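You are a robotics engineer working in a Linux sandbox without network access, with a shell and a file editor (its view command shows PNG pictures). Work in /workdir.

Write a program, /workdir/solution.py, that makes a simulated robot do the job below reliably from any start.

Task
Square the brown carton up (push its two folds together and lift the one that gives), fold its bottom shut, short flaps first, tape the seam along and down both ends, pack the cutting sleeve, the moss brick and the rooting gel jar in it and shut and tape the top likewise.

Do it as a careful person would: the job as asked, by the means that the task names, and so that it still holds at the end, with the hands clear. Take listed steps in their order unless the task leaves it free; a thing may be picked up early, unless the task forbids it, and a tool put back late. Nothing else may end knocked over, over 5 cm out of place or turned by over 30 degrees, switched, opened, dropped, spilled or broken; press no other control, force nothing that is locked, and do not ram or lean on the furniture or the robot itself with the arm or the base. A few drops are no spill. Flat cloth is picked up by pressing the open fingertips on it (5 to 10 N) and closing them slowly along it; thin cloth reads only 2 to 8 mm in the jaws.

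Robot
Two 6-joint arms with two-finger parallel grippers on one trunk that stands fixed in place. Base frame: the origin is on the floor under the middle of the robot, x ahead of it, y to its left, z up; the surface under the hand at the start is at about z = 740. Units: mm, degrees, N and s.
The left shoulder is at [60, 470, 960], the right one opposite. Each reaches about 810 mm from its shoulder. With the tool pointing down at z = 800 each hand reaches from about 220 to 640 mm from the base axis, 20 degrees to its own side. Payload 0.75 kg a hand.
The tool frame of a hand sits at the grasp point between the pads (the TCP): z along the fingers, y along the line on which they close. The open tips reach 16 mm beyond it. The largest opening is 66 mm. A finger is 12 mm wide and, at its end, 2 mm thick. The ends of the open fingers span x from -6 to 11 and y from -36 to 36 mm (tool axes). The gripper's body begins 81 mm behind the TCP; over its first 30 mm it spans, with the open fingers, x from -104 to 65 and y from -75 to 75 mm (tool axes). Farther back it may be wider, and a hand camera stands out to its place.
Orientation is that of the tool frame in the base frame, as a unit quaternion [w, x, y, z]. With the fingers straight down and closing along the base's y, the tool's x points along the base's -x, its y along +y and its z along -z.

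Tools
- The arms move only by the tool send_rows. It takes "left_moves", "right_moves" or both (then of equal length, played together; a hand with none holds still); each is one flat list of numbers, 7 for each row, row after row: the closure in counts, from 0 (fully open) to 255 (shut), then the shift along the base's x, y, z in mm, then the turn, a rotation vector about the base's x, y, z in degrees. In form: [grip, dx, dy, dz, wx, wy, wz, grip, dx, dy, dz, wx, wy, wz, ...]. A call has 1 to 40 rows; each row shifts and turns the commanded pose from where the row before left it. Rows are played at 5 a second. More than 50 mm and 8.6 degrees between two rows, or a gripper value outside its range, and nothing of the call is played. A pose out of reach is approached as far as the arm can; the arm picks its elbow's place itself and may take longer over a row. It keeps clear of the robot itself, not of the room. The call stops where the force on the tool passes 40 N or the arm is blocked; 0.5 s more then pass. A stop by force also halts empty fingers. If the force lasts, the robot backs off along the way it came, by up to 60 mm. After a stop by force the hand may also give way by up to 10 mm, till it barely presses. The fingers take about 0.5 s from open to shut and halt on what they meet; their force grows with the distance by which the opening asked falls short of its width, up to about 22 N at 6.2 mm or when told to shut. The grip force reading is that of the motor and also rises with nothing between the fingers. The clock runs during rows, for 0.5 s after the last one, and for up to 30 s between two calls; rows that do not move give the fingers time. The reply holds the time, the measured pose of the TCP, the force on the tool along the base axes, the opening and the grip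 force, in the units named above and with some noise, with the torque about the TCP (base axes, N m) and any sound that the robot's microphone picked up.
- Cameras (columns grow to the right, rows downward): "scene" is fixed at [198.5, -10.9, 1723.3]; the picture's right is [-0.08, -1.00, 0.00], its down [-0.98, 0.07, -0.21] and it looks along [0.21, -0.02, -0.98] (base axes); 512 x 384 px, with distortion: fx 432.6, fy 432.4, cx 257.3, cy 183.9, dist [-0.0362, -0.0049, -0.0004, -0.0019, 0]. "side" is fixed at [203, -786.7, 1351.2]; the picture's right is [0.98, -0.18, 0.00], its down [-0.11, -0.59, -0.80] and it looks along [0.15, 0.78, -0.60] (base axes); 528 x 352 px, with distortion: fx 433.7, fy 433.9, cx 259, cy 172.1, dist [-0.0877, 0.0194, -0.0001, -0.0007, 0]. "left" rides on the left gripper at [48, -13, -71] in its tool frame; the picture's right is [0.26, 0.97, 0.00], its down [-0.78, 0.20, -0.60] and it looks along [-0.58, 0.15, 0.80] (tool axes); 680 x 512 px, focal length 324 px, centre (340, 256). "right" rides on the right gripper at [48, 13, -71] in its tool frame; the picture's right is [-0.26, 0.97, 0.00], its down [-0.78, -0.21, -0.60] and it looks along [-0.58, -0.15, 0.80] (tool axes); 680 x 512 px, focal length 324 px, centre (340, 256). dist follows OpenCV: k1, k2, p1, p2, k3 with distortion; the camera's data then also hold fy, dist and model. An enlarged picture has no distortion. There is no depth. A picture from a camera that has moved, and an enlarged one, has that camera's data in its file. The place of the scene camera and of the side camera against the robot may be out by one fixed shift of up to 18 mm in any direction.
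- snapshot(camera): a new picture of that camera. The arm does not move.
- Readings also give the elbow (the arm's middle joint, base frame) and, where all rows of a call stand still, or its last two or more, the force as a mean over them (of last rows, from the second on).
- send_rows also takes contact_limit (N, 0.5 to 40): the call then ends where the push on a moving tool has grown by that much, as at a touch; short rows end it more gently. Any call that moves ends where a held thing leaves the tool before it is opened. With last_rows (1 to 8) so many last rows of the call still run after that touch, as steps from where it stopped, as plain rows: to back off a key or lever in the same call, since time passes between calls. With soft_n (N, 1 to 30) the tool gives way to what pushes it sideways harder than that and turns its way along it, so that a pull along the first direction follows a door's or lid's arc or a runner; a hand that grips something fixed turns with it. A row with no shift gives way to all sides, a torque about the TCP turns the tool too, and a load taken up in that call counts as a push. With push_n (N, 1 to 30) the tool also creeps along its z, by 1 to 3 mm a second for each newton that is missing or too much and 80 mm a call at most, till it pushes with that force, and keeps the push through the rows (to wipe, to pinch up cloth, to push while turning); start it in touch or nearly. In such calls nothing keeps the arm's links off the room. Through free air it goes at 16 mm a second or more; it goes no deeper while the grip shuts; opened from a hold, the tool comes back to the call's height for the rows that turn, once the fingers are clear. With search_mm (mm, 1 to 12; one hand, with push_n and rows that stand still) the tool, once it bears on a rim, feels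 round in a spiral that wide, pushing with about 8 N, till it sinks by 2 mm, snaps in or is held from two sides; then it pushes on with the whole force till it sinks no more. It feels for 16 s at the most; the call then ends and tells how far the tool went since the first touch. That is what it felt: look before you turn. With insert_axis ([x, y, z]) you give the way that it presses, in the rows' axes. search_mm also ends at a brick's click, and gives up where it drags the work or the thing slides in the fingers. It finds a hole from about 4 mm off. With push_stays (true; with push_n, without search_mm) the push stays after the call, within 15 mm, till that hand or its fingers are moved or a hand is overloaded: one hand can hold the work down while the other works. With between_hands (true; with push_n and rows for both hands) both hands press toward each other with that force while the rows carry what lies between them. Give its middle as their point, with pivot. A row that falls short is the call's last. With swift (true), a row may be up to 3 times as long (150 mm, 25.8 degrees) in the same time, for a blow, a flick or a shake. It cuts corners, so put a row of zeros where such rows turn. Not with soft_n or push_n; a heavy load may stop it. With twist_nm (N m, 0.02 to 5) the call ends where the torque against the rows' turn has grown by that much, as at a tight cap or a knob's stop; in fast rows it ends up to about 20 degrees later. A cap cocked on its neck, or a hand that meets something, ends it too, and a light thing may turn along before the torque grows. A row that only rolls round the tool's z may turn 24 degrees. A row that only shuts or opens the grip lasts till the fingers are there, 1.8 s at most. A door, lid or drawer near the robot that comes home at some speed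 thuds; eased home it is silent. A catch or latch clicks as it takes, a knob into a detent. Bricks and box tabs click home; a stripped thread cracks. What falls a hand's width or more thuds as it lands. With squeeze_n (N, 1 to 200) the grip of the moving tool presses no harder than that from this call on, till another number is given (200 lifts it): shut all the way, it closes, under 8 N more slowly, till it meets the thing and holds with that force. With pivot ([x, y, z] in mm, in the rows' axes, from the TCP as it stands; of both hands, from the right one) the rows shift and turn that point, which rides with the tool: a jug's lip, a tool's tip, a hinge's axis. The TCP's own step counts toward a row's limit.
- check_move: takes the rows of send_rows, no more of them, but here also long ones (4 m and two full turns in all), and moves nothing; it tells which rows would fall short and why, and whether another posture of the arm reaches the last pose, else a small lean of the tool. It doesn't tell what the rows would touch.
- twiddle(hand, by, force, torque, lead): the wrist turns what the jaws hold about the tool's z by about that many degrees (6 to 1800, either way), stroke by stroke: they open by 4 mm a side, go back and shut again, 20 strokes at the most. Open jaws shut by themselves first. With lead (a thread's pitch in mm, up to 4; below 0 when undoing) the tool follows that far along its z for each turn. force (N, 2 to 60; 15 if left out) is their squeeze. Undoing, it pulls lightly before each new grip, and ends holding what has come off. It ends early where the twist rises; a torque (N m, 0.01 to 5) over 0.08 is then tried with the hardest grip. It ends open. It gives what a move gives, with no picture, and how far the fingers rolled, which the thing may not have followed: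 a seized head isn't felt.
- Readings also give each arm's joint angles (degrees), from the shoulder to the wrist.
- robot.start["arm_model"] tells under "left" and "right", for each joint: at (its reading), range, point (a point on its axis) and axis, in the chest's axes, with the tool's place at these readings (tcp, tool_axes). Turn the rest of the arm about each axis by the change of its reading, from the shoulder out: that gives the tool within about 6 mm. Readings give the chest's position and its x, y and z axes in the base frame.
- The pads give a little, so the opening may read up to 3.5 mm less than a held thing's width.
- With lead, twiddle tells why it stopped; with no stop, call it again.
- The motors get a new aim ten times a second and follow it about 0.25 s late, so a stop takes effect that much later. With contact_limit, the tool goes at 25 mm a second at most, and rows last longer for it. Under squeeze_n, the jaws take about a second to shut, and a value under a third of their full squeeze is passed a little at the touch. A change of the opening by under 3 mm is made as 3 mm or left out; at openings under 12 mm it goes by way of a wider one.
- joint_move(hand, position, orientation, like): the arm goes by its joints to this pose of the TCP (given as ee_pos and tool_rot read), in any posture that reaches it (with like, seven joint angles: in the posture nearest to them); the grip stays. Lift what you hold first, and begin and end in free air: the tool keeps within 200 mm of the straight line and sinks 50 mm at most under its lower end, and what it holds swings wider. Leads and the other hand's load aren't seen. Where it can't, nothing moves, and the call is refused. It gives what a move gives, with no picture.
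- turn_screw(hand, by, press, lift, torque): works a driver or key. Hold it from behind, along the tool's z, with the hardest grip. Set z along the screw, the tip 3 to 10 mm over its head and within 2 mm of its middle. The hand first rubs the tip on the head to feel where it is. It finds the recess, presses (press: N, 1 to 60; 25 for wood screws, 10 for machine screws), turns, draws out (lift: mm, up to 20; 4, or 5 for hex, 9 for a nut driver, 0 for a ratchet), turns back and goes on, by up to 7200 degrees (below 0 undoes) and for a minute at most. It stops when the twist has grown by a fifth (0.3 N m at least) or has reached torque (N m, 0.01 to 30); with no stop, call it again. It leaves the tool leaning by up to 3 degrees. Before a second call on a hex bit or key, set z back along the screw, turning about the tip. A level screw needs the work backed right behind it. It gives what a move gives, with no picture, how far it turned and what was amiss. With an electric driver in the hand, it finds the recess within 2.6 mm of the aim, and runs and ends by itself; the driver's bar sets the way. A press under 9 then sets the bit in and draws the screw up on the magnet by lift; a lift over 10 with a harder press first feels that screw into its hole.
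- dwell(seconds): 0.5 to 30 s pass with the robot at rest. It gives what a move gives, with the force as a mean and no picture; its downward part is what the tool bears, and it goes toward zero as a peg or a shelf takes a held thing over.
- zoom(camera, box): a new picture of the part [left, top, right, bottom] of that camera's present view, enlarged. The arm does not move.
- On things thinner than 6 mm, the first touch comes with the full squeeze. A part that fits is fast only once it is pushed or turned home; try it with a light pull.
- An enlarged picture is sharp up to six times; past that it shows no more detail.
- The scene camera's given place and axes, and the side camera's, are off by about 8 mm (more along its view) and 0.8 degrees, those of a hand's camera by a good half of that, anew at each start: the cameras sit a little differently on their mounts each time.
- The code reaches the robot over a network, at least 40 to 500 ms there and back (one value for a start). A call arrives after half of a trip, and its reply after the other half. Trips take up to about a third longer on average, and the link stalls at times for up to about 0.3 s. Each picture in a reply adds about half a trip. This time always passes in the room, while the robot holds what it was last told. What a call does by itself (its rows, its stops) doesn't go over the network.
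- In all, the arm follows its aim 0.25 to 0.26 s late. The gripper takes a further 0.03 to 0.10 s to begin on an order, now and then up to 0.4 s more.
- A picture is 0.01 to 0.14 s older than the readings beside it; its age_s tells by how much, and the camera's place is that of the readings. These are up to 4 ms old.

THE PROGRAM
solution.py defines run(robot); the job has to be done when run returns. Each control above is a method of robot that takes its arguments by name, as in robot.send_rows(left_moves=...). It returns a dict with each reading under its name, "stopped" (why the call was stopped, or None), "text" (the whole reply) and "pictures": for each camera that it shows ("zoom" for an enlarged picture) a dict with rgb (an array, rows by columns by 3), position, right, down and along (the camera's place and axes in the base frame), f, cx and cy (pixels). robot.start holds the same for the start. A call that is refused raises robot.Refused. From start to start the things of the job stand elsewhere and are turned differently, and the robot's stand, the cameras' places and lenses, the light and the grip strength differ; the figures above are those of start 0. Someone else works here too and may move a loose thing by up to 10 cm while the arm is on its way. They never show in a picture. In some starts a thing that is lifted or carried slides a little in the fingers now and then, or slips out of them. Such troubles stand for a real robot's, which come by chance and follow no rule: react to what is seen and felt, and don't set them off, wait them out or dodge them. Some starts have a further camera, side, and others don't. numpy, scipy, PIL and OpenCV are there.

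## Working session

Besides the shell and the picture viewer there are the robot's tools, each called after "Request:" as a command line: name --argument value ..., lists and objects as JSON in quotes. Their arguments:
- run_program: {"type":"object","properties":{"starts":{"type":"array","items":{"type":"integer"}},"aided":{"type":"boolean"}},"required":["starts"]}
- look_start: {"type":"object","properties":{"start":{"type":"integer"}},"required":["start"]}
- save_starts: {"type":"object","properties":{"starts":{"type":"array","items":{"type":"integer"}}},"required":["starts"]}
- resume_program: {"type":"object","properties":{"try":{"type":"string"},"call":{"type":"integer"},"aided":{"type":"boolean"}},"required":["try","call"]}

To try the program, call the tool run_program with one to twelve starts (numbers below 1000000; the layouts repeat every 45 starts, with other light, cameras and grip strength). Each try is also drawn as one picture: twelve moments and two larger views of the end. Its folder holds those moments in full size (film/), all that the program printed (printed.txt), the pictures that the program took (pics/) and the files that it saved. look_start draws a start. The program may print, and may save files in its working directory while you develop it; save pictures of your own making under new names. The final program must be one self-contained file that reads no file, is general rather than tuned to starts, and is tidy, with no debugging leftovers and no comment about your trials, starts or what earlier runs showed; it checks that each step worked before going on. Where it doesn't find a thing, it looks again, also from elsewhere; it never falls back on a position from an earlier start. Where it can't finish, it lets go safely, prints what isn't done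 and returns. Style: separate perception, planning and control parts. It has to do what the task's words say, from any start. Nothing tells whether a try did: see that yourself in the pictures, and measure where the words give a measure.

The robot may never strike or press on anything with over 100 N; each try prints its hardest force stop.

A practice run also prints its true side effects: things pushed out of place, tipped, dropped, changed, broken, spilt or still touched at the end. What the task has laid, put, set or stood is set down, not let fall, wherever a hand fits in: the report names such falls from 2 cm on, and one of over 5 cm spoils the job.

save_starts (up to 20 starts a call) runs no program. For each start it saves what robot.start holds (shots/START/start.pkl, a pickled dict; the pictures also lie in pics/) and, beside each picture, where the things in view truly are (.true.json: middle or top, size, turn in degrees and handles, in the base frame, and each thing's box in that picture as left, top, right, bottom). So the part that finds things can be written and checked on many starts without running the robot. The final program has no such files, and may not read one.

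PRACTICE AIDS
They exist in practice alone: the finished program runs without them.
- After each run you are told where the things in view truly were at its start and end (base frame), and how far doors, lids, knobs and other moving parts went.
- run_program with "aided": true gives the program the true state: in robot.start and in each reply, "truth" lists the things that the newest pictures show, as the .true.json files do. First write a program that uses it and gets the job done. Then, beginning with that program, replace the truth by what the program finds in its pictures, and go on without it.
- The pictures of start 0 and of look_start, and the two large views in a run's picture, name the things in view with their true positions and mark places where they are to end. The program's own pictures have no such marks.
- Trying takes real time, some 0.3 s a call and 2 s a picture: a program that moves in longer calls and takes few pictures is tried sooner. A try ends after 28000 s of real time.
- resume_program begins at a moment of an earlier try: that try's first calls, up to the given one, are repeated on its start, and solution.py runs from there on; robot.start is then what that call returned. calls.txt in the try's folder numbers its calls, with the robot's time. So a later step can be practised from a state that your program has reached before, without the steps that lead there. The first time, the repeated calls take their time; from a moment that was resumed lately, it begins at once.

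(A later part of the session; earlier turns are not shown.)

```bash
cd /workdir && cat prog/55_plans.py
```

```text
# ======================================================================================
# Planning: where to work, and the waypoints of each operation
# ======================================================================================

PACKING_OFFSET, TAPING_OFFSET = vec(0, 45, 0), vec(0, -25, 0)


def plan_site(near):
    """Where the carton is to stand: between the hands, and well on the table."""
    site = vec(370, -15, TABLE)
    return site + vec(np.clip(100 - near.room(site), 0, 35), 0, 0)


def footprint(good):
    return good.boxes().corners()[0]


def in_the_way(good, site):
    return footprint(good)[:, 1].min() < site[1] + 200


class Grip(namedtuple("Grip", "tilt depth offset lean", defaults=(0, 0))):
    """A hold on a good, with the tips `depth` under its top and `offset` from its middle.

    The tool tilts along the good's length and, where the reach calls for it, leans across it.
    """

    def on(self, good, lift=0.0):
        point = good.top + heading(good.yaw) * self.offset + up(lift - self.depth)
        return fingertip(point, Rz(good.yaw) @ Rx(self.lean) @ aim(0, self.tilt), grip_for(good.size[1] + 18))

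    def hover(self, good):
        """From here the hand's camera shows the whole good."""
        way = self._replace(offset=min(self.offset, 35 - good.size[0] / 2)).on(good)
        return way.shifted(-way.R[:, 2] * 110)


def guises(good):
    """The same good, given with each yaw that its shape allows."""
    yaws = range(-180, 91, 30) if good.round else [wrap(good.yaw + turn + 50) - 50 for turn in (0, 180)]
    return [good._replace(yaw=yaw) for yaw in yaws]


def laid_at(spot, good):
    """How a good ends up at a spot; a round one need not be turned."""
    return spot._replace(yaw=good.yaw) if good.round else spot


def swing(grip, good, goal, lift):
    """The waypoints that carry a good over to lie above its goal."""
    return [grip.on(good._replace(place=good.place + share * (goal.place - good.place),
                                  yaw=good.yaw + share * (goal.yaw - good.yaw)), lift)._replace(grip=SHUT)
            for share in np.linspace(0, 1, 6)]


def plan_pick(arm, clearance, good, grips, onward):
    """The grip, and the good's guise for it, with the most room and the least strain.

    `onward(grip, good)` gives the waypoints that have to be reachable afterwards.
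    """
    options = []
    for (rank, grip), guise in itertools.product(enumerate(grips), guises(good)):
        way = [grip.hover(guise), grip.on(guise, grip.depth + 12), grip.on(guise), *onward(grip, guise)]
        if reachable({arm.hand: arm}, {arm.hand: way}):
            postures = np.array([arm.joints(point.p, point.R) for point in (*way[:3], way[-1])])
            tightness = 8 * np.maximum(0, 8 - clearance(postures[2:]).min(1)).sum() + 2 * max(map(strain, postures))
            options.append((5 * rank + 0.1 * abs(guise.yaw + 50) + tightness, grip, guise))
    if not options:
        raise Unreachable(f"the {good.name} lies out of reach")
    return min(options, key=lambda option: option[0])[1:]


def plan_parking(good, others, site, bounds):
    """A free place for a good, out of the way, with room for the fingers at its sides and at the others'."""

    def with_fingers(good):
        return good._replace(size=vec(*good.size) + (0, 0 if good.round else 40, 0))

    def outline(good):
        grid = np.array([(x, y, 0) for x in np.linspace(-1, 1, 7) for y in np.linspace(-1, 1, 5)])
        return good.place + up(10) + grid * good.size / 2 @ Rz(good.yaw).T

    solid, spacious = (sum((each.boxes() for each in goods), Boxes()) for goods in (others, map(with_fingers, others)))
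    options = []
    for x, y, yaw in itertools.product(range(240, 600, 5), range(200, 330, 10), (0, -90)):
        spot = good._replace(place=vec(x, y, TABLE), yaw=yaw)
        if not in_the_way(spot, site) and min(bound.room(outline(spot)).min() for bound in bounds) > 10:
            gap = min(solid.distance(outline(with_fingers(spot))).min(), spacious.distance(outline(spot)).min())
            options.append((abs(x - 560) + 4 * abs(y - site[1] - 270) - yaw + 30 * max(0, 14 - gap), gap, spot))
    _, gap, spot = min(options, key=lambda option: option[0], default=(0, 0, None))
    if gap < 6:
        raise GiveUp(f"there is no place to put the {good.name} aside")
    return spot


class Stowage(namedtuple("Stowage", "across floor yaw grip twist")):
    """A good's place in the upright carton, and how it gets there.

    All lie in the middle, clear of the short flaps' sweep. A good passes the flaps' edges turned by
    `twist`, and the hand stands straighter while its camera passes them.
    """

    def goal(self, good, carton):
        place = carton.at(0, -self.across, 0) * (1, 1, 0) + up(TABLE + Carton.CARD + 1 + self.floor)
        return good._replace(place=place, yaw=carton.yaw - 90 + self.yaw)

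    def ways(self, good, carton):
        """From the pick over the flaps, and from there down."""
        goal = self.goal(good, carton)
        entry = goal._replace(place=goal.place - heading(carton.yaw - 90) * self.across / 3 - up(self.floor), yaw=goal.yaw + self.twist)
        steep = self.grip._replace(tilt=self.grip.tilt - 7)
        over = [self.grip.on(good, 50), *swing(self.grip, good._replace(place=good.place + up(4)), entry, 195)]
        down = [self.grip.on(entry, 148), steep.on(goal, 112 - self.floor), steep.on(goal, 68 - self.floor),
                self.grip.on(goal, 30 - self.floor / 2), self.grip.on(goal, -1)]
        return [[way._replace(grip=SHUT) for way in part] for part in (over, down)]


STOWAGE = {"cutting sleeve": Stowage(0, 0, 0, Grip(26, 12, 34), -50),
           "moss brick": Stowage(27, 38, 0, Grip(21, 15, 8), 0),
           "rooting gel jar": Stowage(-44, 38, -172, Grip(17, 15, 0), 20)}


def plan_slide(arms, carton, goal):
    """Press on the flat carton and slide it to lie like `goal`; also gives how it ends.

    It takes both hands, and some sliding to and fro, to turn it. Where the left one does not reach, the right one only brings it nearer.
    """

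    def ways(end, pins):
        stages = [Carton(True, carton.state + share * (end.state - carton.state)) for share in np.linspace(0, 1, 5)]
        if abs(end.yaw - carton.yaw) > 4:
            stages += [end.changed(y=end.place[1] + 35), end]

        def pin(hand, flat, height=None):
            point = (flat.place + heading(flat.yaw) * pins[hand]) * (1, 1, 0) + up(TABLE + 10)
            return fingertip(point + up(height or -13 * arms[hand].give(point)), inward(hand, 0, 40))

        return {hand: [pin(hand, carton, 45), *(pin(hand, flat) for flat in stages), pin(hand, end, 45)] for hand in pins}, end

    both = ways(goal, {"left": -80, "right": 100})
    return both if reachable(arms, both[0]) else ways(goal.changed(yaw=carton.yaw), {"right": -10})


class Erection:
    """Squaring the flat carton: the left hand stops the left fold, the right one pushes and lifts the other.

    A fold only gives if it is pushed on its crease, so the right fingertip aims for that, or `raised` mm higher.
    """

    def __init__(self, carton, raised):
        carton = carton.changed(z=TABLE + Carton.CARD)
        self.yaw, self.axes = carton.yaw + 90, Rz(carton.yaw + 90)
        self.stop, self.hinge = carton.folds()[:2]
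        self.crease = self.fold(carton.shear if carton.shear > 3.5 else 2) + up(raised)

    def fold(self, angle):
        """Where the right fold is when the walls have opened by `angle`."""
        return self.hinge + self.axes @ vec(0, -cosd(angle), sind(angle)) * Carton.SHORT

    @staticmethod
    def tip(right_pose):
        p, R = right_pose
        return p + R @ vec(0, -JAW / 2, TIP)

    def closed_in(self, left_lag, right_pose):
        """By how much the hands have brought the two folds together."""
        span = self.tip(right_pose) - self.stop - left_lag * (1, 1, 0)
        return Carton.LONG + Carton.SHORT - norm((span @ self.axes)[1:])

    def left(self, out, height, tilt=25):
        R = aim(self.yaw + 90, -tilt)
        return fingertip(self.stop + self.axes @ vec(0, out + 7, height - Carton.CARD), R, OPEN)

    def right(self, point, tilt=25):
        return fingertip(point, inward("right", self.yaw, tilt), OPEN, -1)

    def near_fold(self, out, height):
        return self.right(self.crease + self.axes @ vec(0, -out, height))

    def pushing(self, angle, push):
        fold = self.fold(angle)
        return self.right(fold + unit(self.stop - fold) * push + self.axes @ vec(0, -4, 2))

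    def bearing(self, angle, height):
        """Both right fingertips on the upper corner."""
        return self.right(self.fold(angle) + self.axes @ vec(0, 2, height), 0)

    def ways(self):
        return {"left": [self.left(10, 60), self.left(3, -10), self.left(3, -6, 38)],
                "right": [self.near_fold(12, 52), self.pushing(45, 20), self.pushing(90, 18), self.bearing(133, -8)]}


def wall_pinch(carton, back=0.0):
    """The right hand's grip on the long wall numbered 2, through its upper flap.

    On its way there, `back` mm short of it, the hand comes from higher up, clear of the robot's own body.
    """
    middle = carton.centre + carton.R @ (carton.slant / 2 + vec(35, Carton.CARD / 2 + 0.22 * back, Carton.RIM + 6 + back))
    return Way(middle, carton.R @ Rx(-0.25 * back) @ frame([0, 0, -1], [1, 0, 0]))


def plan_stand_up(carton, goal):
    """The ways to the grip, with the carton through the air, and away from it."""
    start, end = wall_pinch(carton), wall_pinch(goal.changed(shear=carton.shear))
    corners = (carton.boxes().corners().reshape(-1, 3) - start.p) @ start.R
    turn, carry = rotation_vector(end.R @ start.R.T), []
    for share in np.linspace(0, 1, 11):
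        p, R = start.p + share * (end.p - start.p), rotation(share * turn) @ start.R
        carry.append(Way(p + up(max(0, TABLE + 25 - (p + corners @ R.T)[:, 2].min())), R))
    ready = wall_pinch(carton, 100)._replace(grip=OPEN)
    return [ready, start], carry + [end.shifted(-up(2))], [end.shifted(up(45)), end.shifted(up(100) - vec(10, 40, 0))]


def plan_spread(carton):
    """Each hand straddles a long flap and bends it outward, out of the short flaps' way."""
    carton = carton.facing(90)
    axes = {"left": Ry(-30) @ aim(-90, 25), "right": aim(90, 20)}
    return {hand: [fingertip(carton.at(0, -side * out, Carton.RIM + height), Rz(carton.yaw - 90) @ axes[hand], OPEN, -1)
                   for out, height in ((56, 100), (56, 55), (96, 52), (58, 55), (58, 100))] for hand, side in SIDE.items()}


def plan_short_flaps(carton, wanted):
    """Both hands straddle the end walls, and their inner fingers push the short flaps in: the ways in and out.

    The flaps spring back by half, so one that rests short of the angle `wanted` is pinched right against its wall.
    """
    carton = carton.facing(90)
    axes = Rz(carton.yaw + carton.shear - 180)
    inward, outward = {}, {}
    for hand, side in SIDE.items():
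        crease = carton.at(side * Carton.LONG / 2, 0, Carton.LOW_RIM)

        def tip(inside, height, grip=OPEN):
            return fingertip(crease + axes @ vec(20, -side * inside, height), axes @ aim(0, 15), grip, -side)

        angle = carton.upper[2 - side]
        gap = 10 if angle < 45 else 5 if angle < wanted else 17
        arc = [(-25, 115), (-25, 55), (0, 55), (25, 48), (42, 22), (42, 0), (40, -15), (35, -35)]
        inward[hand] = [*(tip(*place) for place in arc), tip(gap, -38, grip_for(gap + 4))]
        outward[hand] = [tip(*place) for place in ((35, -35), (42, 0), (42, 60), (10, 120))]
    return inward, outward


def plan_long_flaps(carton):
    """Each hand sets one finger on a long wall and tips the flap over with the other: the ways in and out."""
    carton = carton.facing(0)

    def ways(*places):
        return {hand: [fingertip(carton.at(0, side * (Carton.SHORT / 2 + Carton.CARD + out), Carton.RIM + height),
                                 inward(hand, carton.yaw, tilt), OPEN, side) for tilt, out, height in places]
                for hand, side in SIDE.items()}

    return (ways((85, 45, -15), (85, 0, -15), (75, -4, -15), (65, -5, -15), (55, -5, -17), (45, -4, -22),
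                 (40, -3, -35), (40, 0, -50), (40, 3, -62)),
            ways((40, 8, -20), (40, 30, 30), (40, 50, 70)))


SQUEEZE, LIFT = 8.0, 22.0


def clamping(tips, stages):
    """Both hands clamp the carton between their shut tips, take it through `stages`, and let go.

    `tips(hand, stage, out)` is the waypoint with the tips `out` off their wall.
    """
    first, last = stages[0], stages[-1]
    return {hand: [tips(hand, first, 35), tips(hand, first, 3), *(tips(hand, stage, -SQUEEZE) for stage in stages),
                   tips(hand, last, 3), tips(hand, last, 40)] for hand in HANDS}


def plan_turn(carton, place, yaw):
    """One stroke that takes the standing carton to `place` and turns it toward `yaw`; also gives how it ends.

    The wrists follow half of the turn; the one that comes near the robot leans back, to stay bent.
    """
    strokes = []
    for quarter, width in ((0, Carton.SHORT), (90, Carton.LONG))[carton.lying:]:
        start = wrap(carton.yaw - quarter, 180)
        turn = np.clip(start + np.clip(yaw - carton.yaw, -54, 54), -45, 45) - start
        strokes.append((abs(start) > 54, round(abs(yaw - carton.yaw - turn)), abs(start), start, turn, width))
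    *_, start, turn, width = min(strokes)
    goal = carton.changed(x=place[0], y=place[1], yaw=carton.yaw + turn)

    def tips(hand, stage, out):
        share, lift = stage
        angle, middle = start + share * turn, carton.centre + share * (goal.centre - carton.centre)
        point = middle + heading(angle + 90) * SIDE[hand] * (width / 2 + Carton.CARD + out) + up(10 + lift)
        lean = 0.42 * max(0, SIDE[hand] * start, SIDE[hand] * (start + turn))
        return fingertip(point, Rz(angle / 2) @ Ry(lean) @ inward(hand, 0, 40))

    return clamping(tips, [(0, 0), *((share, LIFT) for share in np.linspace(0, 1, 9)), (1, 0)]), goal


def plan_roll(carton, goal, turn):
    """One stroke that clamps the end walls and rolls the carton by a quarter `turn` about its length, onto `goal`."""
    start, end = carton.centre, goal.centre
    yaw = wrap(carton.yaw - 90, 180)
    held = -20 * carton.R[:, 2] @ Rz(yaw)
    corners = (carton.boxes().corners().reshape(-1, 3) - start) @ Rz(yaw)

    def tips(hand, stage, out):
        share, lift = stage
        axes = Rz(yaw * (1 - share))
        middle = start + share * (end - start)
        middle[2] = TABLE + lift - (corners @ Ry(turn * share).T)[:, 2].min()
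        point = middle + axes @ (Ry(turn * share) @ held + vec(0, SIDE[hand] * (Carton.LONG / 2 + Carton.CARD + out), 0))
        return fingertip(point, axes @ Ry(turn * (share - 0.5)) @ inward(hand, 0, 49))

    return clamping(tips, [(0, 0), *((share, LIFT) for share in np.linspace(0, 1, 13)), (1, 0)])


GUN_TILT = 38.5
HANGING = Gun(vec(2.5, -1.5, 15), Ry(10.3) @ frame([-1, 0, 0], [0, 0, 1]))


def plan_gun_lift(gun, tilt=GUN_TILT, spin=0):
    """From over the handle down to it, and up again in an arc on which the gun pivots until it hangs.

    The tool, rolled by `spin`, ends tilted by `tilt`.
    """
    yaw, pitch, _ = gun.angles
    foot = gun.at(vec(225, 0, 0)) - up(Gun.HALF_WIDTH)

    def holding(share, lift=0.0):
        grip = foot + rotation(heading(yaw + 90) * share * max(0, 70 - pitch)) @ (gun.p - up(3) - foot)
        R = aim(yaw, share * tilt) @ Rz(spin)
        return Way(grip + up(lift) - R[:, 2] * 14, R)

    return [holding(0, 110), holding(0, 35), *map(holding, np.linspace(0, 1, 8)), holding(1, 45)]


def plan_gun_tipping(place, roll):
    """Like a lift, for a gun that is gripped by its broad sides and so cannot pivot: the tool leans over with it."""

    def holding(lean, lift=4.0, back=0.0):
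        R = aim(90, lean) @ Rz(-roll)
        return Way(place + up(lift + Gun.HALF_WIDTH * sind(lean)) - R[:, 2] * (246 + back), R)

    return [holding(70, 70, 110), holding(75, 4, 110), *map(holding, (75, 60, 45, 30, 15, 0)), holding(0, 30)]


def plan_gun_rescue(arm, clearance, gun, home):
    """The ways to lift a dropped gun, to carry it clear and to lay it on its plate, and whether that is at home."""
    yaw, _, roll = gun.angles
    roll = 90 * (round(roll / 90) % 4)
    grips = {0: [(0, GUN_TILT), (0, 18), (0, 0)], 180: [(180, 18), (180, 0)]}.get(roll, [(0, 0), (180, 0)])
    options = []
    for (spin, tilt), turn in itertools.product(grips, (0, 360, -360)):
        lift = plan_gun_lift(gun, tilt, spin)
        if roll % 180:
            lay, end = plan_gun_tipping(vec(410, -300, TABLE), roll + spin), (90 + roll + spin, 0)
        else:
            end = home.angles[0], 56 - tilt if roll else tilt
            lay = plan_gun_lift(home, end[1])
        first = np.r_[lift[-1].p + up(25), end[0] + wrap(yaw + spin - end[0]) + turn, -tilt if spin else tilt]
        first[1] = min(first[1], -350)
        carry = [Way(stage[:3], aim(*stage[3:])) for stage in np.linspace(first, np.r_[lay[-1].p + up(25), end], 9)]
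        if reachable({arm.hand: arm}, {arm.hand: lift + carry + lay[::-1]}):
            room = clearance(np.array([arm.joints(way.p, way.R) for way in lift])).min()
            options.append((min(room, 10), (lift, carry, lay, not roll % 180)))
    if not options:
        raise Unreachable("the tape gun lies out of reach")
    return max(options, key=lambda option: option[0])[1]


def plan_hold_down(carton):
    """The left fingers press the long flaps shut near the left end: the ways down and up."""
    carton = carton.facing(90)

    def tips(height, opening):
        return fingertip(carton.at(85, 0, Carton.RIM + height), aim(carton.yaw + 180, 45), grip_for(opening))

    return ([tips(95, JAW), tips(40, JAW), tips(25, 58), tips(10, 50), tips(-5, 43), tips(-15, 43)],
            [tips(10, 43), tips(95, JAW)])


class Taping:
    """The right hand's ways for half a strip: from past the seam's middle to its right end, and down.

    Places are those of the roller's axle, along the seam and over the creases; `lean` is the handle's.
    """

    def __init__(self, carton, held, firmer=0.0):
        self.carton, self.held = carton.facing(90), held
        self.top, self.wall = 3 - firmer, -115 + firmer

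    def roller(self, along, height, lean):
        axes = Rz(self.carton.yaw) @ Ry(-lean) @ frame([0, -1, 0], [0, 0, -1])
        R = axes @ self.held.R.T
        return Way(self.carton.at(along, 0, Carton.RIM + height) - R @ self.held.at(Gun.ROLLER), R, SHUT)

    def ways(self, *places):
        return [self.roller(*place) for place in places]

    def arrive(self):
        return self.ways((-200, 45, 22), (-100, 50, 22), (12, 35, 22))

    def along(self):
        return self.ways((12, self.top, 22), (-122, self.top, 22), (-135, 10, 30), (-138, 0, 60), (-138, -15, 96))

    def down(self):
        """Up to the corner first; the carton gives way to the roller, so each stretch presses farther."""
        return self.ways((self.wall, -15, 96), (self.wall + 1, 6, 96), (-138, 6, 96), (-138, -12, 96),
                         (self.wall + 3, -12, 96), (self.wall + 5.5, -29, 92), (self.wall + 8, -45, 88))

    def tear(self):
        return self.ways((-140, -45, 88), (-170, -25, 88), (-230, -10, 80))
```

```bash
cd /workdir && cat prog/60_rig.py
```

```text
# ======================================================================================
# Control
# ======================================================================================

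class Drive:
    """Turns wanted joint angles into rows, allowing for the soft joints' sag and friction."""

    SAG = vec(0, 1.6, 0.6, 1.7, 1.0, 0)
    FRICTION = vec(0.14, 0.38, 0.34, 0.16, 0.21, 0.19)

    def __init__(self, arm, q):
        self.arm, self.goal, self.grip = arm, q, OPEN
        self.drift = np.zeros(6)
        self.told = arm.nominal(q - self.SAG * arm.levers(q))

    def step(self, q):
        """The shift and turn to command so that the arm comes to rest at `q`."""
        self.drift = np.clip(self.drift + (q - self.goal) / 0.15, -1, 1)
        levers = self.arm.levers(q)
        friction = self.FRICTION + vec(0, 0.71 * abs(levers[1]), 0, 0, 0, 0)
        p, R = self.arm.nominal(q - self.SAG * levers + friction * self.drift)
        row = np.r_[p - self.told[0], rotation_vector(R @ self.told[1].T)]
        self.goal, self.told = q, (p, R)
        return row

    def halt(self, q, grip, passed=()):
        """Note what a stop has left the arm told: the pose at `q`, or the nearest one on the rows `passed`."""
        here = self.arm.nominal(q)
        line = [(p + (p1 - p) * t, rotation(rotation_vector(R1 @ R.T) * t) @ R)
                for (p, R), (p1, R1) in zip(passed, passed[1:]) for t in np.linspace(0, 1, 11)]
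        self.goal, self.grip = q, grip
        self.told = min(line, key=lambda on: norm(on[0] - here[0]) + norm(rotation_vector(on[1] @ here[1].T)), default=here)

    def lag(self, q):
        """The shift and turn by which the tool, at readings `q`, is off its goal."""
        (p, R), (goal_p, goal_R) = self.arm.nominal(q), self.arm.nominal(self.goal)
        return p - goal_p, rotation_vector(R @ goal_R.T)

    def allow_for(self, q):
        """Take the present lag for an error of the command, to be made up by the next step."""
        shift, turn = self.lag(q)
        self.told = self.told[0] + shift, rotation(turn) @ self.told[1]
        self.drift = np.clip(self.drift + (self.goal - q) / 0.15, -1, 1)


class Rig:
    """Both arms with their grippers and cameras. All poses are true ones."""

    def __init__(self, robot):
        self.robot, self.reply = robot, robot.start
        self.arms = {hand: Arm(hand, robot.start) for hand in HANDS}
        self.drives = {hand: Drive(arm, self.q(hand)) for hand, arm in self.arms.items()}
        self.whites = {hand: [] for hand in HANDS}
        self.room = Room()
        self.heard, self.laden = [], set()

    def q(self, hand):
        return self.arms[hand].reading(self.reply)

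    def opening(self, hand):
        return self.reply[hand + "_gripper_width"]

    def pose(self, hand):
        return self.arms[hand].pose(self.q(hand))

    def goal(self, hand):
        return Way(*self.arms[hand].pose(self.drives[hand].goal), self.drives[hand].grip)

    def lag(self, hand):
        """How far the tool stands off where it was sent; it grows with the push against it."""
        return self.pose(hand)[0] - self.goal(hand).p

    def balls(self, hand):
        centres, radii = self.arms[hand].balls(self.q(hand)[None], self.opening(hand))
        return centres[0], radii

    def gauge(self, hand, grip=None, ignore=(), alone=False):
        opening = self.opening(hand) if grip is None else opening_of(grip)
        return self.room.gauge(self.arms[hand], opening, None if alone else self.balls(OTHER[hand]), ignore)

    def play(self, tracks, hold=0, retries=4, **options):
        """Send rows of joint angles and grip; raises Stopped if the robot ends them early."""
        rows, numbers = {hand: [] for hand in tracks}, []
        trail = {hand: [self.drives[hand].told] for hand in tracks}
        for number, points in enumerate(zip(*tracks.values())):
            steps = [self.drives[hand].step(point[:6]) for hand, point in zip(tracks, points)]
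            parts = int(max(max(norm(step[:3]) / 48, norm(step[3:]) / 8.4) for step in steps)) + 1
            numbers += [number] * parts
            for hand, point, step in zip(tracks, points, steps):
                self.drives[hand].grip = float(np.clip(point[6], OPEN, SHUT))
                rows[hand] += [[self.drives[hand].grip, *(step / parts).tolist()]] * parts
                trail[hand] += [self.drives[hand].told] * parts
        numbers += numbers[-1:] * hold
        for hand in tracks:
            rows[hand] += [[self.drives[hand].grip] + [0.0] * 6] * hold
        for first in range(0, len(numbers), 40):
            moves = {hand + "_moves": sum(rows[hand][first:first + 40], []) for hand in tracks}
            self.reply = self.robot.send_rows(**moves, **options)
            self.heard += re.findall(r"rip|snap|thud", " ".join(re.findall(r"heard.*", self.reply["text"])))
            reason = self.reply["stopped"]
            if reason:
                named = re.search(r"row (\d+)", reason)
                last = int(np.clip(first + (int(named.group(1)) if named else 40), 1, len(numbers))) - 1
                for hand in tracks:
                    passed = trail[hand][max(0, last - 6):last + 2] if "row's line" in reason else []
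                    self.drives[hand].halt(self.q(hand), rows[hand][last][0], passed)
                if "left the tool" not in reason:
                    raise Stopped(reason)
                if self.laden & set(tracks) or not retries:
                    self.laden -= set(tracks)
                    raise Stopped(reason)
                rest = {hand: track[min(numbers[last] + 1, len(track) - 1):] for hand, track in tracks.items()}
                return self.play(rest, min(hold, max(0, len(numbers) - last - 2)), retries - 1, **options)

    def move(self, ways, step=25.0, turn=6.0, **options):
        """Move the hands named in `ways` together, in straight lines through their waypoints."""
        self.play(joint_tracks(self.arms, {hand: self.goal(hand) for hand in ways}, ways, step, turn), **options)

    def go(self, hand, *way, **options):
        self.move({hand: way}, **options)

    def shift(self, hand, by, **options):
        self.go(hand, self.goal(hand).shifted(by), **options)

    def set_grip(self, hand, grip, hold=3, **options):
        self.play({hand: [np.r_[self.drives[hand].goal, grip]]}, hold, **options)

    def wait(self, seconds):
        self.reply = self.robot.dwell(seconds=seconds)

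    def settle(self, *hands):
        """Make up for what the hands, in free air, have fallen short."""
        for _ in range(3):
            lags = {hand: self.drives[hand].lag(self.q(hand)) for hand in hands}
            off = [hand for hand, (shift, turn) in lags.items() if norm(shift) > 1.2 or norm(turn) > 0.7]
            if not off:
                return
            for hand in off:
                self.drives[hand].allow_for(self.q(hand))
            self.play({hand: [np.r_[self.drives[hand].goal, self.drives[hand].grip]] for hand in off})
        for hand in hands:
            if norm(self.lag(hand)) > 8:
                self.stay(hand)
                raise Setback(f"the {hand} hand does not get to where it is sent")

    def stay(self, hand):
        """Tell an arm to be where it is, whatever it has made of the rows before."""
        with contextlib.suppress(self.robot.Refused):
            self.reply = self.robot.joint_move(hand=hand, position=list(self.reply[hand + "_ee_pos"]),
                                               orientation=list(self.reply[hand + "_tool_rot"]),
                                               like=list(self.reply[hand + "_joint angles"]))
        self.drives[hand].halt(self.q(hand), self.drives[hand].grip)

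    def travel(self, hand, goal, grip=None, ignore=()):
        """Take one hand to a posture or a waypoint by a way that touches nothing."""
        arm, drive = self.arms[hand], self.drives[hand]
        if isinstance(goal, Way):
            goal, grip = arm.joints(goal.p, goal.R), goal.grip
        grip = drive.grip if grip is None else grip
        path = plan_travel(arm, drive.goal, goal, self.gauge(hand, min(grip, drive.grip), ignore))
        track = [np.vstack([joint_line(a, b, 40), b][:1 + (stride(a, b) > 15)]) for a, b in zip(path, path[1:])]
        self.play({hand: [np.r_[q, grip] for q in np.vstack(track)]})
        shift, turn = drive.lag(self.q(hand))
        if norm(shift) > 15 or norm(turn) > 4:
            self.settle(hand)

    def approach(self, ways):
        """Bring the hands to their first waypoints, having made sure that they can follow the others."""
        if not reachable(self.arms, ways):
            raise Unreachable("the arms cannot follow the plan")
        for hand, way in ways.items():
            self.travel(hand, way[0])
        self.settle(*ways)

    def rest(self, *hands):
        for hand in hands or HANDS:
            if stride(self.drives[hand].goal, rest_posture(self.arms[hand])) > 40 or self.drives[hand].grip != OPEN:
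                self.travel(hand, rest_posture(self.arms[hand]), OPEN)

    def back_off(self, hand):
        """Open a hand and draw it out of whatever it is in."""
        p, R, _ = self.goal(hand)
        self.set_grip(hand, min(self.drives[hand].grip, grip_for(self.opening(hand) + 12)), squeeze_n=200)
        for way in (-R[:, 2] * 90, up(40) - R[:, 2] * 40, up(60), -R[:, 2] * 30):
            if reachable(self.arms, {hand: [Way(p, R), Way(p + way)]}):
                return self.shift(hand, way, step=10)

    def view(self, hand, alone=False):
        picture = self.robot.snapshot(camera=hand)["pictures"][hand]
        view = View(picture, self.arms[hand], self.q(hand), self.opening(hand), () if alone else self.balls(OTHER[hand]))
        if np.isfinite(view.white).all() and "unknown" in self.room.things:
            self.whites[hand].append(view.white)
        view.white = self.white(hand)
        view.mark_floor(self.room.edges)
        return view

    def white(self, hand):
        return np.median(self.whites[hand] or [np.log([190.0] * 3)], axis=0)

    def look(self, hand, target, azimuth, elevation, distance):
        """A view of `target` from about the given side."""
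        clearance = self.gauge(hand, OPEN)
        self.travel(hand, plan_look(self.arms[hand], clearance, target, azimuth, elevation, distance), OPEN)
        return self.view(hand)
```

```bash
cd /workdir && sed -n 1,290p prog/70_job.py
```

```text
# ======================================================================================
# The job
# ======================================================================================

class Scene:
    """What is known about the things on the table, and the looks that keep it up to date."""

    def __init__(self, rig):
        self.rig = rig
        self.carton = self.gun = self.bounds = self.site = None
        self.goods = {}
        self.random = np.random.default_rng(1)

    def note(self, thing):
        """Take a thing to be where it was last seen or put."""
        if isinstance(thing, Good):
            self.goods[thing.name], name = thing, thing.name
        else:
            name = type(thing).__name__.lower()
            setattr(self, name, thing)
        self.rig.room.things[name] = thing.boxes()
        return thing

    def calibrate(self):
        """Find the flat carton, and both arms' errors against it."""
        rig, views = self.rig, []
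        rig.rest()
        for hand in HANDS:
            views.append(rig.look(hand, vec(420, SIDE[hand] * 60 - 120, TABLE), SIDE[hand] * 110, 75, 480))
            rig.rest(hand)
        carton = search_carton(views, Carton.flat(420, -150, -90), 200, (-40, -20, 0, 20, 40))
        for hand, arm in rig.arms.items():
            for q in plan_calibration(arm, rig.gauge(hand), carton.centre, rig.q(hand), self.random):
                rig.travel(hand, q)
                views.append(rig.view(hand))
            rig.rest(hand)
        for view in views:
            view.white = rig.white(view.arm.hand)
        carton, shares = calibrate(views, carton)
        carton, share = locate_carton(self.carton_views(carton), [carton])
        if min(share + 0.1, *(np.median(shares[[view.arm is arm for view in views]]) for arm in rig.arms.values())) < 0.6:
            raise Setback("the pictures of the flat carton do not agree")
        self.note(carton)

    def sweep(self, turn=0):
        """Views of all the table's left part."""
        looks = ((360, 60, 100, 65), (520, 60, 140, 65), (520, 220, 180, 70), (360, 220, 60, 75), (440, 130, 190, 55), (400, 380, 180, 80))
        return [self.rig.look("left", vec(x, y, TABLE), azimuth + turn, elevation, 430) for x, y, azimuth, elevation in looks]

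    def survey(self):
        """Find the goods, the borders of the free table top, and the gun."""
        self.rig.rest("right")
        views = []
        for turn in (0, 25, -25):
            views += self.sweep(turn)
            goods = [find_good(name, size, views, vec(440, 130, TABLE), 240) for name, size in Good.SIZES.items()]
            bounds = find_bounds(views)
            if min(score for _, score in goods) > 0.4 and min(score for score, _ in bounds[1:]) > 0.25:
                break
        else:
            raise Setback("the goods are not all to be seen")
        self.bounds = [bound for _, bound in bounds]
        for good, _ in goods:
            self.note(good)
        self.rig.rest()
        self.seek_gun()
        self.rig.room.furnish(*self.bounds)
        self.site = plan_site(self.bounds[0])

    def gun_view(self, *viewpoint):
        view = self.rig.look("right", *viewpoint) if viewpoint else self.rig.view("right")
        view.hide(self.carton.boxes().corners())
        return view

    def seek_gun(self):
        """Search the table's right part for the gun, and look again at what is found."""
        views = []
        for x, y, *sides in ((430, -570, (180, 80), (120, 65)), (430, -300, (200, 70), (-90, 65)),
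                             (450, -700, (150, 65), (90, 70)), (520, -60, (-110, 65), (-140, 70))):
            views += [self.gun_view(vec(x, y, TABLE), *side, 460) for side in sides]
            gun, score = find_gun(views)
            if score > 0.3:
                views += [self.gun_view(gun.at(Gun.MIDDLE), *side, 400) for side in ((180, 60), (-100, 55), (-30, 85))]
                gun, score = find_gun(views)
                if score > 0.55:
                    return self.note(gun)
        raise Setback("the tape gun is not to be seen")

    def confirm(self, good):
        """The good as the left hand sees it from where it is, if it lies about as expected."""
        seen, score = find_good(good.name, good.size, [self.rig.view("left")], good.place, 60)
        turn = 0 if good.round else wrap(seen.yaw - good.yaw, 180)
        if score > 0.3 and norm(seen.place - good.place) < 8 and abs(turn) < 8:
            return self.note(seen._replace(yaw=good.yaw + turn))
        return None

    def seek_good(self, name):
        good = self.goods[name]
        views = [self.rig.look("left", good.top, azimuth, 70, 400) for azimuth in (100, 170)]
        for turn in (0, 25, -25):
            found, score = find_good(name, Good.SIZES[name], views, good.place * (1, 1, 0) + up(TABLE), 200, self.carton.boxes())
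            if score > 0.4:
                return self.note(found)
            views += self.sweep(turn)
        raise Setback(f"the {name} is not to be seen")

    def carton_views(self, carton, azimuth=125, elevation=55, distance=420):
        return [self.rig.look(hand, carton.centre, SIDE[hand] * azimuth, elevation, distance) for hand in HANDS]

    def observe(self, *guesses):
        """Look at the carton from both sides; the guesses are how it may have changed, the likeliest first."""
        guesses = [*guesses, self.carton]
        carton = self.note(guesses[0])
        for viewpoint in ((125, 55, 420), (110, 62, 480), (140, 50, 400)):
            carton, share = locate_carton(self.carton_views(carton, *viewpoint), guesses)
            if share > 0.48:
                return self.note(carton)
        raise GiveUp("the carton is not to be seen as it should be")

    def bare_half(self, hand):
        """Whether tape is missing on the seam's half at this hand's side."""
        carton, side = self.carton.facing(90), SIDE[hand]
        target = carton.at(side * 85, 0, 35)
        return all(bare_length(self.rig.look(hand, target, side * azimuth, elevation, 300), carton, side) > 3
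                   for azimuth, elevation in ((105, 40), (125, 32)))

    def shows_packed(self, goal):
        """Whether a good lies in the carton about where it was put."""
        views = [self.rig.look("left", goal.top, azimuth, 78, 330) for azimuth in (100, 200)]
        return find_good(goal.name, goal.size, views, goal.place, 30, self.carton.boxes())[1] > 0.2

    def held_gun(self, guess):
        """The gun's pose in the right hand, as the left one sees it from holding the flaps down."""
        view = self.rig.view("left", alone=True)
        view.hide_solid(block((-118, -85, -130), (120, 85, Carton.RIM + 4)).placed(self.carton.centre, self.carton.facing(90).R))
        held, score = find_held_gun(view, self.rig.pose("right"), guess)
        if score < 0.5 or norm(held.p - HANGING.p) > 35:
            raise Setback("the tape gun is not to be seen in the hand")
        return held


class Job:
    """The steps of the job. Each is repeated until it is seen to have worked."""

    def __init__(self, robot):
        self.rig = Rig(robot)
        self.scene = Scene(self.rig)
        self.hopes, self.confirmed = [], False
        self.borne = self.gun_home = None
        self.gun_astray = False

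    @property
    def carton(self):
        return self.scene.carton

    def attempt(self, what, act, done, tries=4):
        for _ in range(tries):
            if done():
                return
            try:
                act()
            except Setback as setback:
                print(f"Trying to {what}: {setback}.")
                self.recover()
        if not done():
            raise GiveUp(f"could not {what}")

    def let_go(self):
        """Put down what the hands bear, and draw them clear."""
        rig = self.rig
        for hand in HANDS:
            if hand in rig.laden and rig.opening(hand) < 15:
                rig.laden.remove(hand)
        if "left" in rig.laden:
            self.set_down(*self.borne)
        rig.back_off("left")
        if "right" in rig.laden:
            self.return_gun()
        rig.back_off("right")

    def recover(self):
        """Get clear of whatever went wrong, and look at the carton anew."""
        for _ in range(3):
            try:
                self.let_go()
                if self.carton:
                    before = self.carton
                    self.confirmed = norm(self.observe().place - before.place) < 8
                return
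            except Setback as setback:
                print(f"Getting clear: {setback}.")
        raise GiveUp("the hands do not come clear")

    def observe(self):
        hopes, self.hopes = self.hopes, []
        return self.scene.observe(*hopes)

    def approach(self, ways, *hopes):
        """Go to a plan's first waypoints, and make sure that the carton is still there; `hopes` is what may become of it."""
        self.rig.approach(ways)
        if not self.confirmed and has_moved([self.rig.view(hand) for hand in ways], self.carton):
            raise Setback("the carton is not where it was")
        self.hopes, self.confirmed = hopes, False

    def perform(self, ways, *hopes, **options):
        self.approach(ways, *hopes)
        self.rig.move({hand: way[1:] for hand, way in ways.items()}, **options)

    # ---- finding things

    def get_ready(self):
        self.attempt("find the carton", self.scene.calibrate, lambda: self.carton)
        self.attempt("find the goods and the tape gun", self.scene.survey, lambda: self.scene.site is not None, 2)
        self.gun_home = self.scene.gun

    # ---- the goods

    def pick(self, name, grips, onward):
        """Grip a good with the left hand, after a last look at it; gives the grip and the good."""
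        rig, scene = self.rig, self.scene
        for _ in range(4):
            good = scene.goods[name]
            clearance = rig.gauge("left", grip_for(good.size[1] + 18), ignore=[name], alone=True)
            grip, good = plan_pick(rig.arms["left"], clearance, good, grips, onward)
            rig.approach({"left": [grip.hover(good)]})
            good = scene.confirm(good)
            if good:
                for lift in (grip.depth + 12, 0):
                    rig.go("left", grip.on(good, lift), step=15)
                    rig.settle("left")
                rig.set_grip("left", SHUT, hold=6, squeeze_n=8)
                if abs(rig.opening("left") - good.size[1] + 1) < 5:
                    del rig.room.things[name]
                    rig.laden.add("left")
                    self.borne = grip, good
                    return self.borne
                rig.back_off("left")
            scene.seek_good(name)
        raise Setback(f"the {name} cannot be gripped")

    def release(self, good, room):
        self.rig.laden.discard("left")
        self.rig.set_grip("left", grip_for(good.size[1] + room), squeeze_n=200)

    def set_down(self, grip, spot):
        """Take the good in the left hand over a spot on the table, no lower than it is, and leave it there."""
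        rig = self.rig
        here = rig.goal("left")
        height = max(45, here.p[2] - grip.on(spot).p[2])
        if height > 60 or self.carton.boxes().distance(here.p) < 60:
            height = 200
        rig.go("left", Way(here.p * (1, 1, 0) + up(grip.on(spot, height).p[2])), grip.on(spot, height)._replace(grip=SHUT),
               grip.on(spot, 10)._replace(grip=SHUT))
        rig.settle("left")
        rig.shift("left", -up(11), step=5)
        self.release(spot, 18)
        self.scene.note(spot)
        rig.go("left", grip.on(spot, 40), grip.hover(spot))

    def put_aside(self, name):
        scene = self.scene
        grips = [Grip(tilt, 20, offset, lean) for offset, lean in ((0, 0), (-20, 0), (-20, 10), (-30, 18)) for tilt in (15, 25, 35)]
        others = [good for good in scene.goods.values() if good.name != name]
        spot = plan_parking(scene.goods[name], others, scene.site, scene.bounds)
        grip, good = self.pick(name, grips, lambda grip, good: swing(grip, good, laid_at(spot, good), 45) + [grip.on(laid_at(spot, good))])
        spot = laid_at(spot, good)
        self.rig.go("left", *swing(grip, good, spot, 45))
        self.set_down(grip, spot)
        if not scene.confirm(spot):
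            scene.seek_good(name)

    def make_room(self):
        """Put the goods aside that lie where the carton is to be worked on."""
        scene = self.scene
        for name in Good.SIZES:
            self.attempt(f"put the {name} aside", lambda: self.put_aside(name), lambda: not in_the_way(scene.goods[name], scene.site))

    def stow(self, name):
        rig, stowage = self.rig, STOWAGE[name]
        self.bring(90, self.scene.site + PACKING_OFFSET)
        rig.rest("right")
        carton = self.carton.facing(90)
        _, good = self.pick(name, [stowage.grip], lambda _, good: sum(stowage.ways(good, carton), []))
        over, down = stowage.ways(good, carton)
        rig.go("left", *over, step=20)
        rig.settle("left")
        rig.go("left", *down, step=8, turn=4)
        self.release(good, 7)
        rig.go("left", *(way._replace(grip=None) for way in [*down[-2:0:-1], over[-1]]), step=15)
        self.observe()
```

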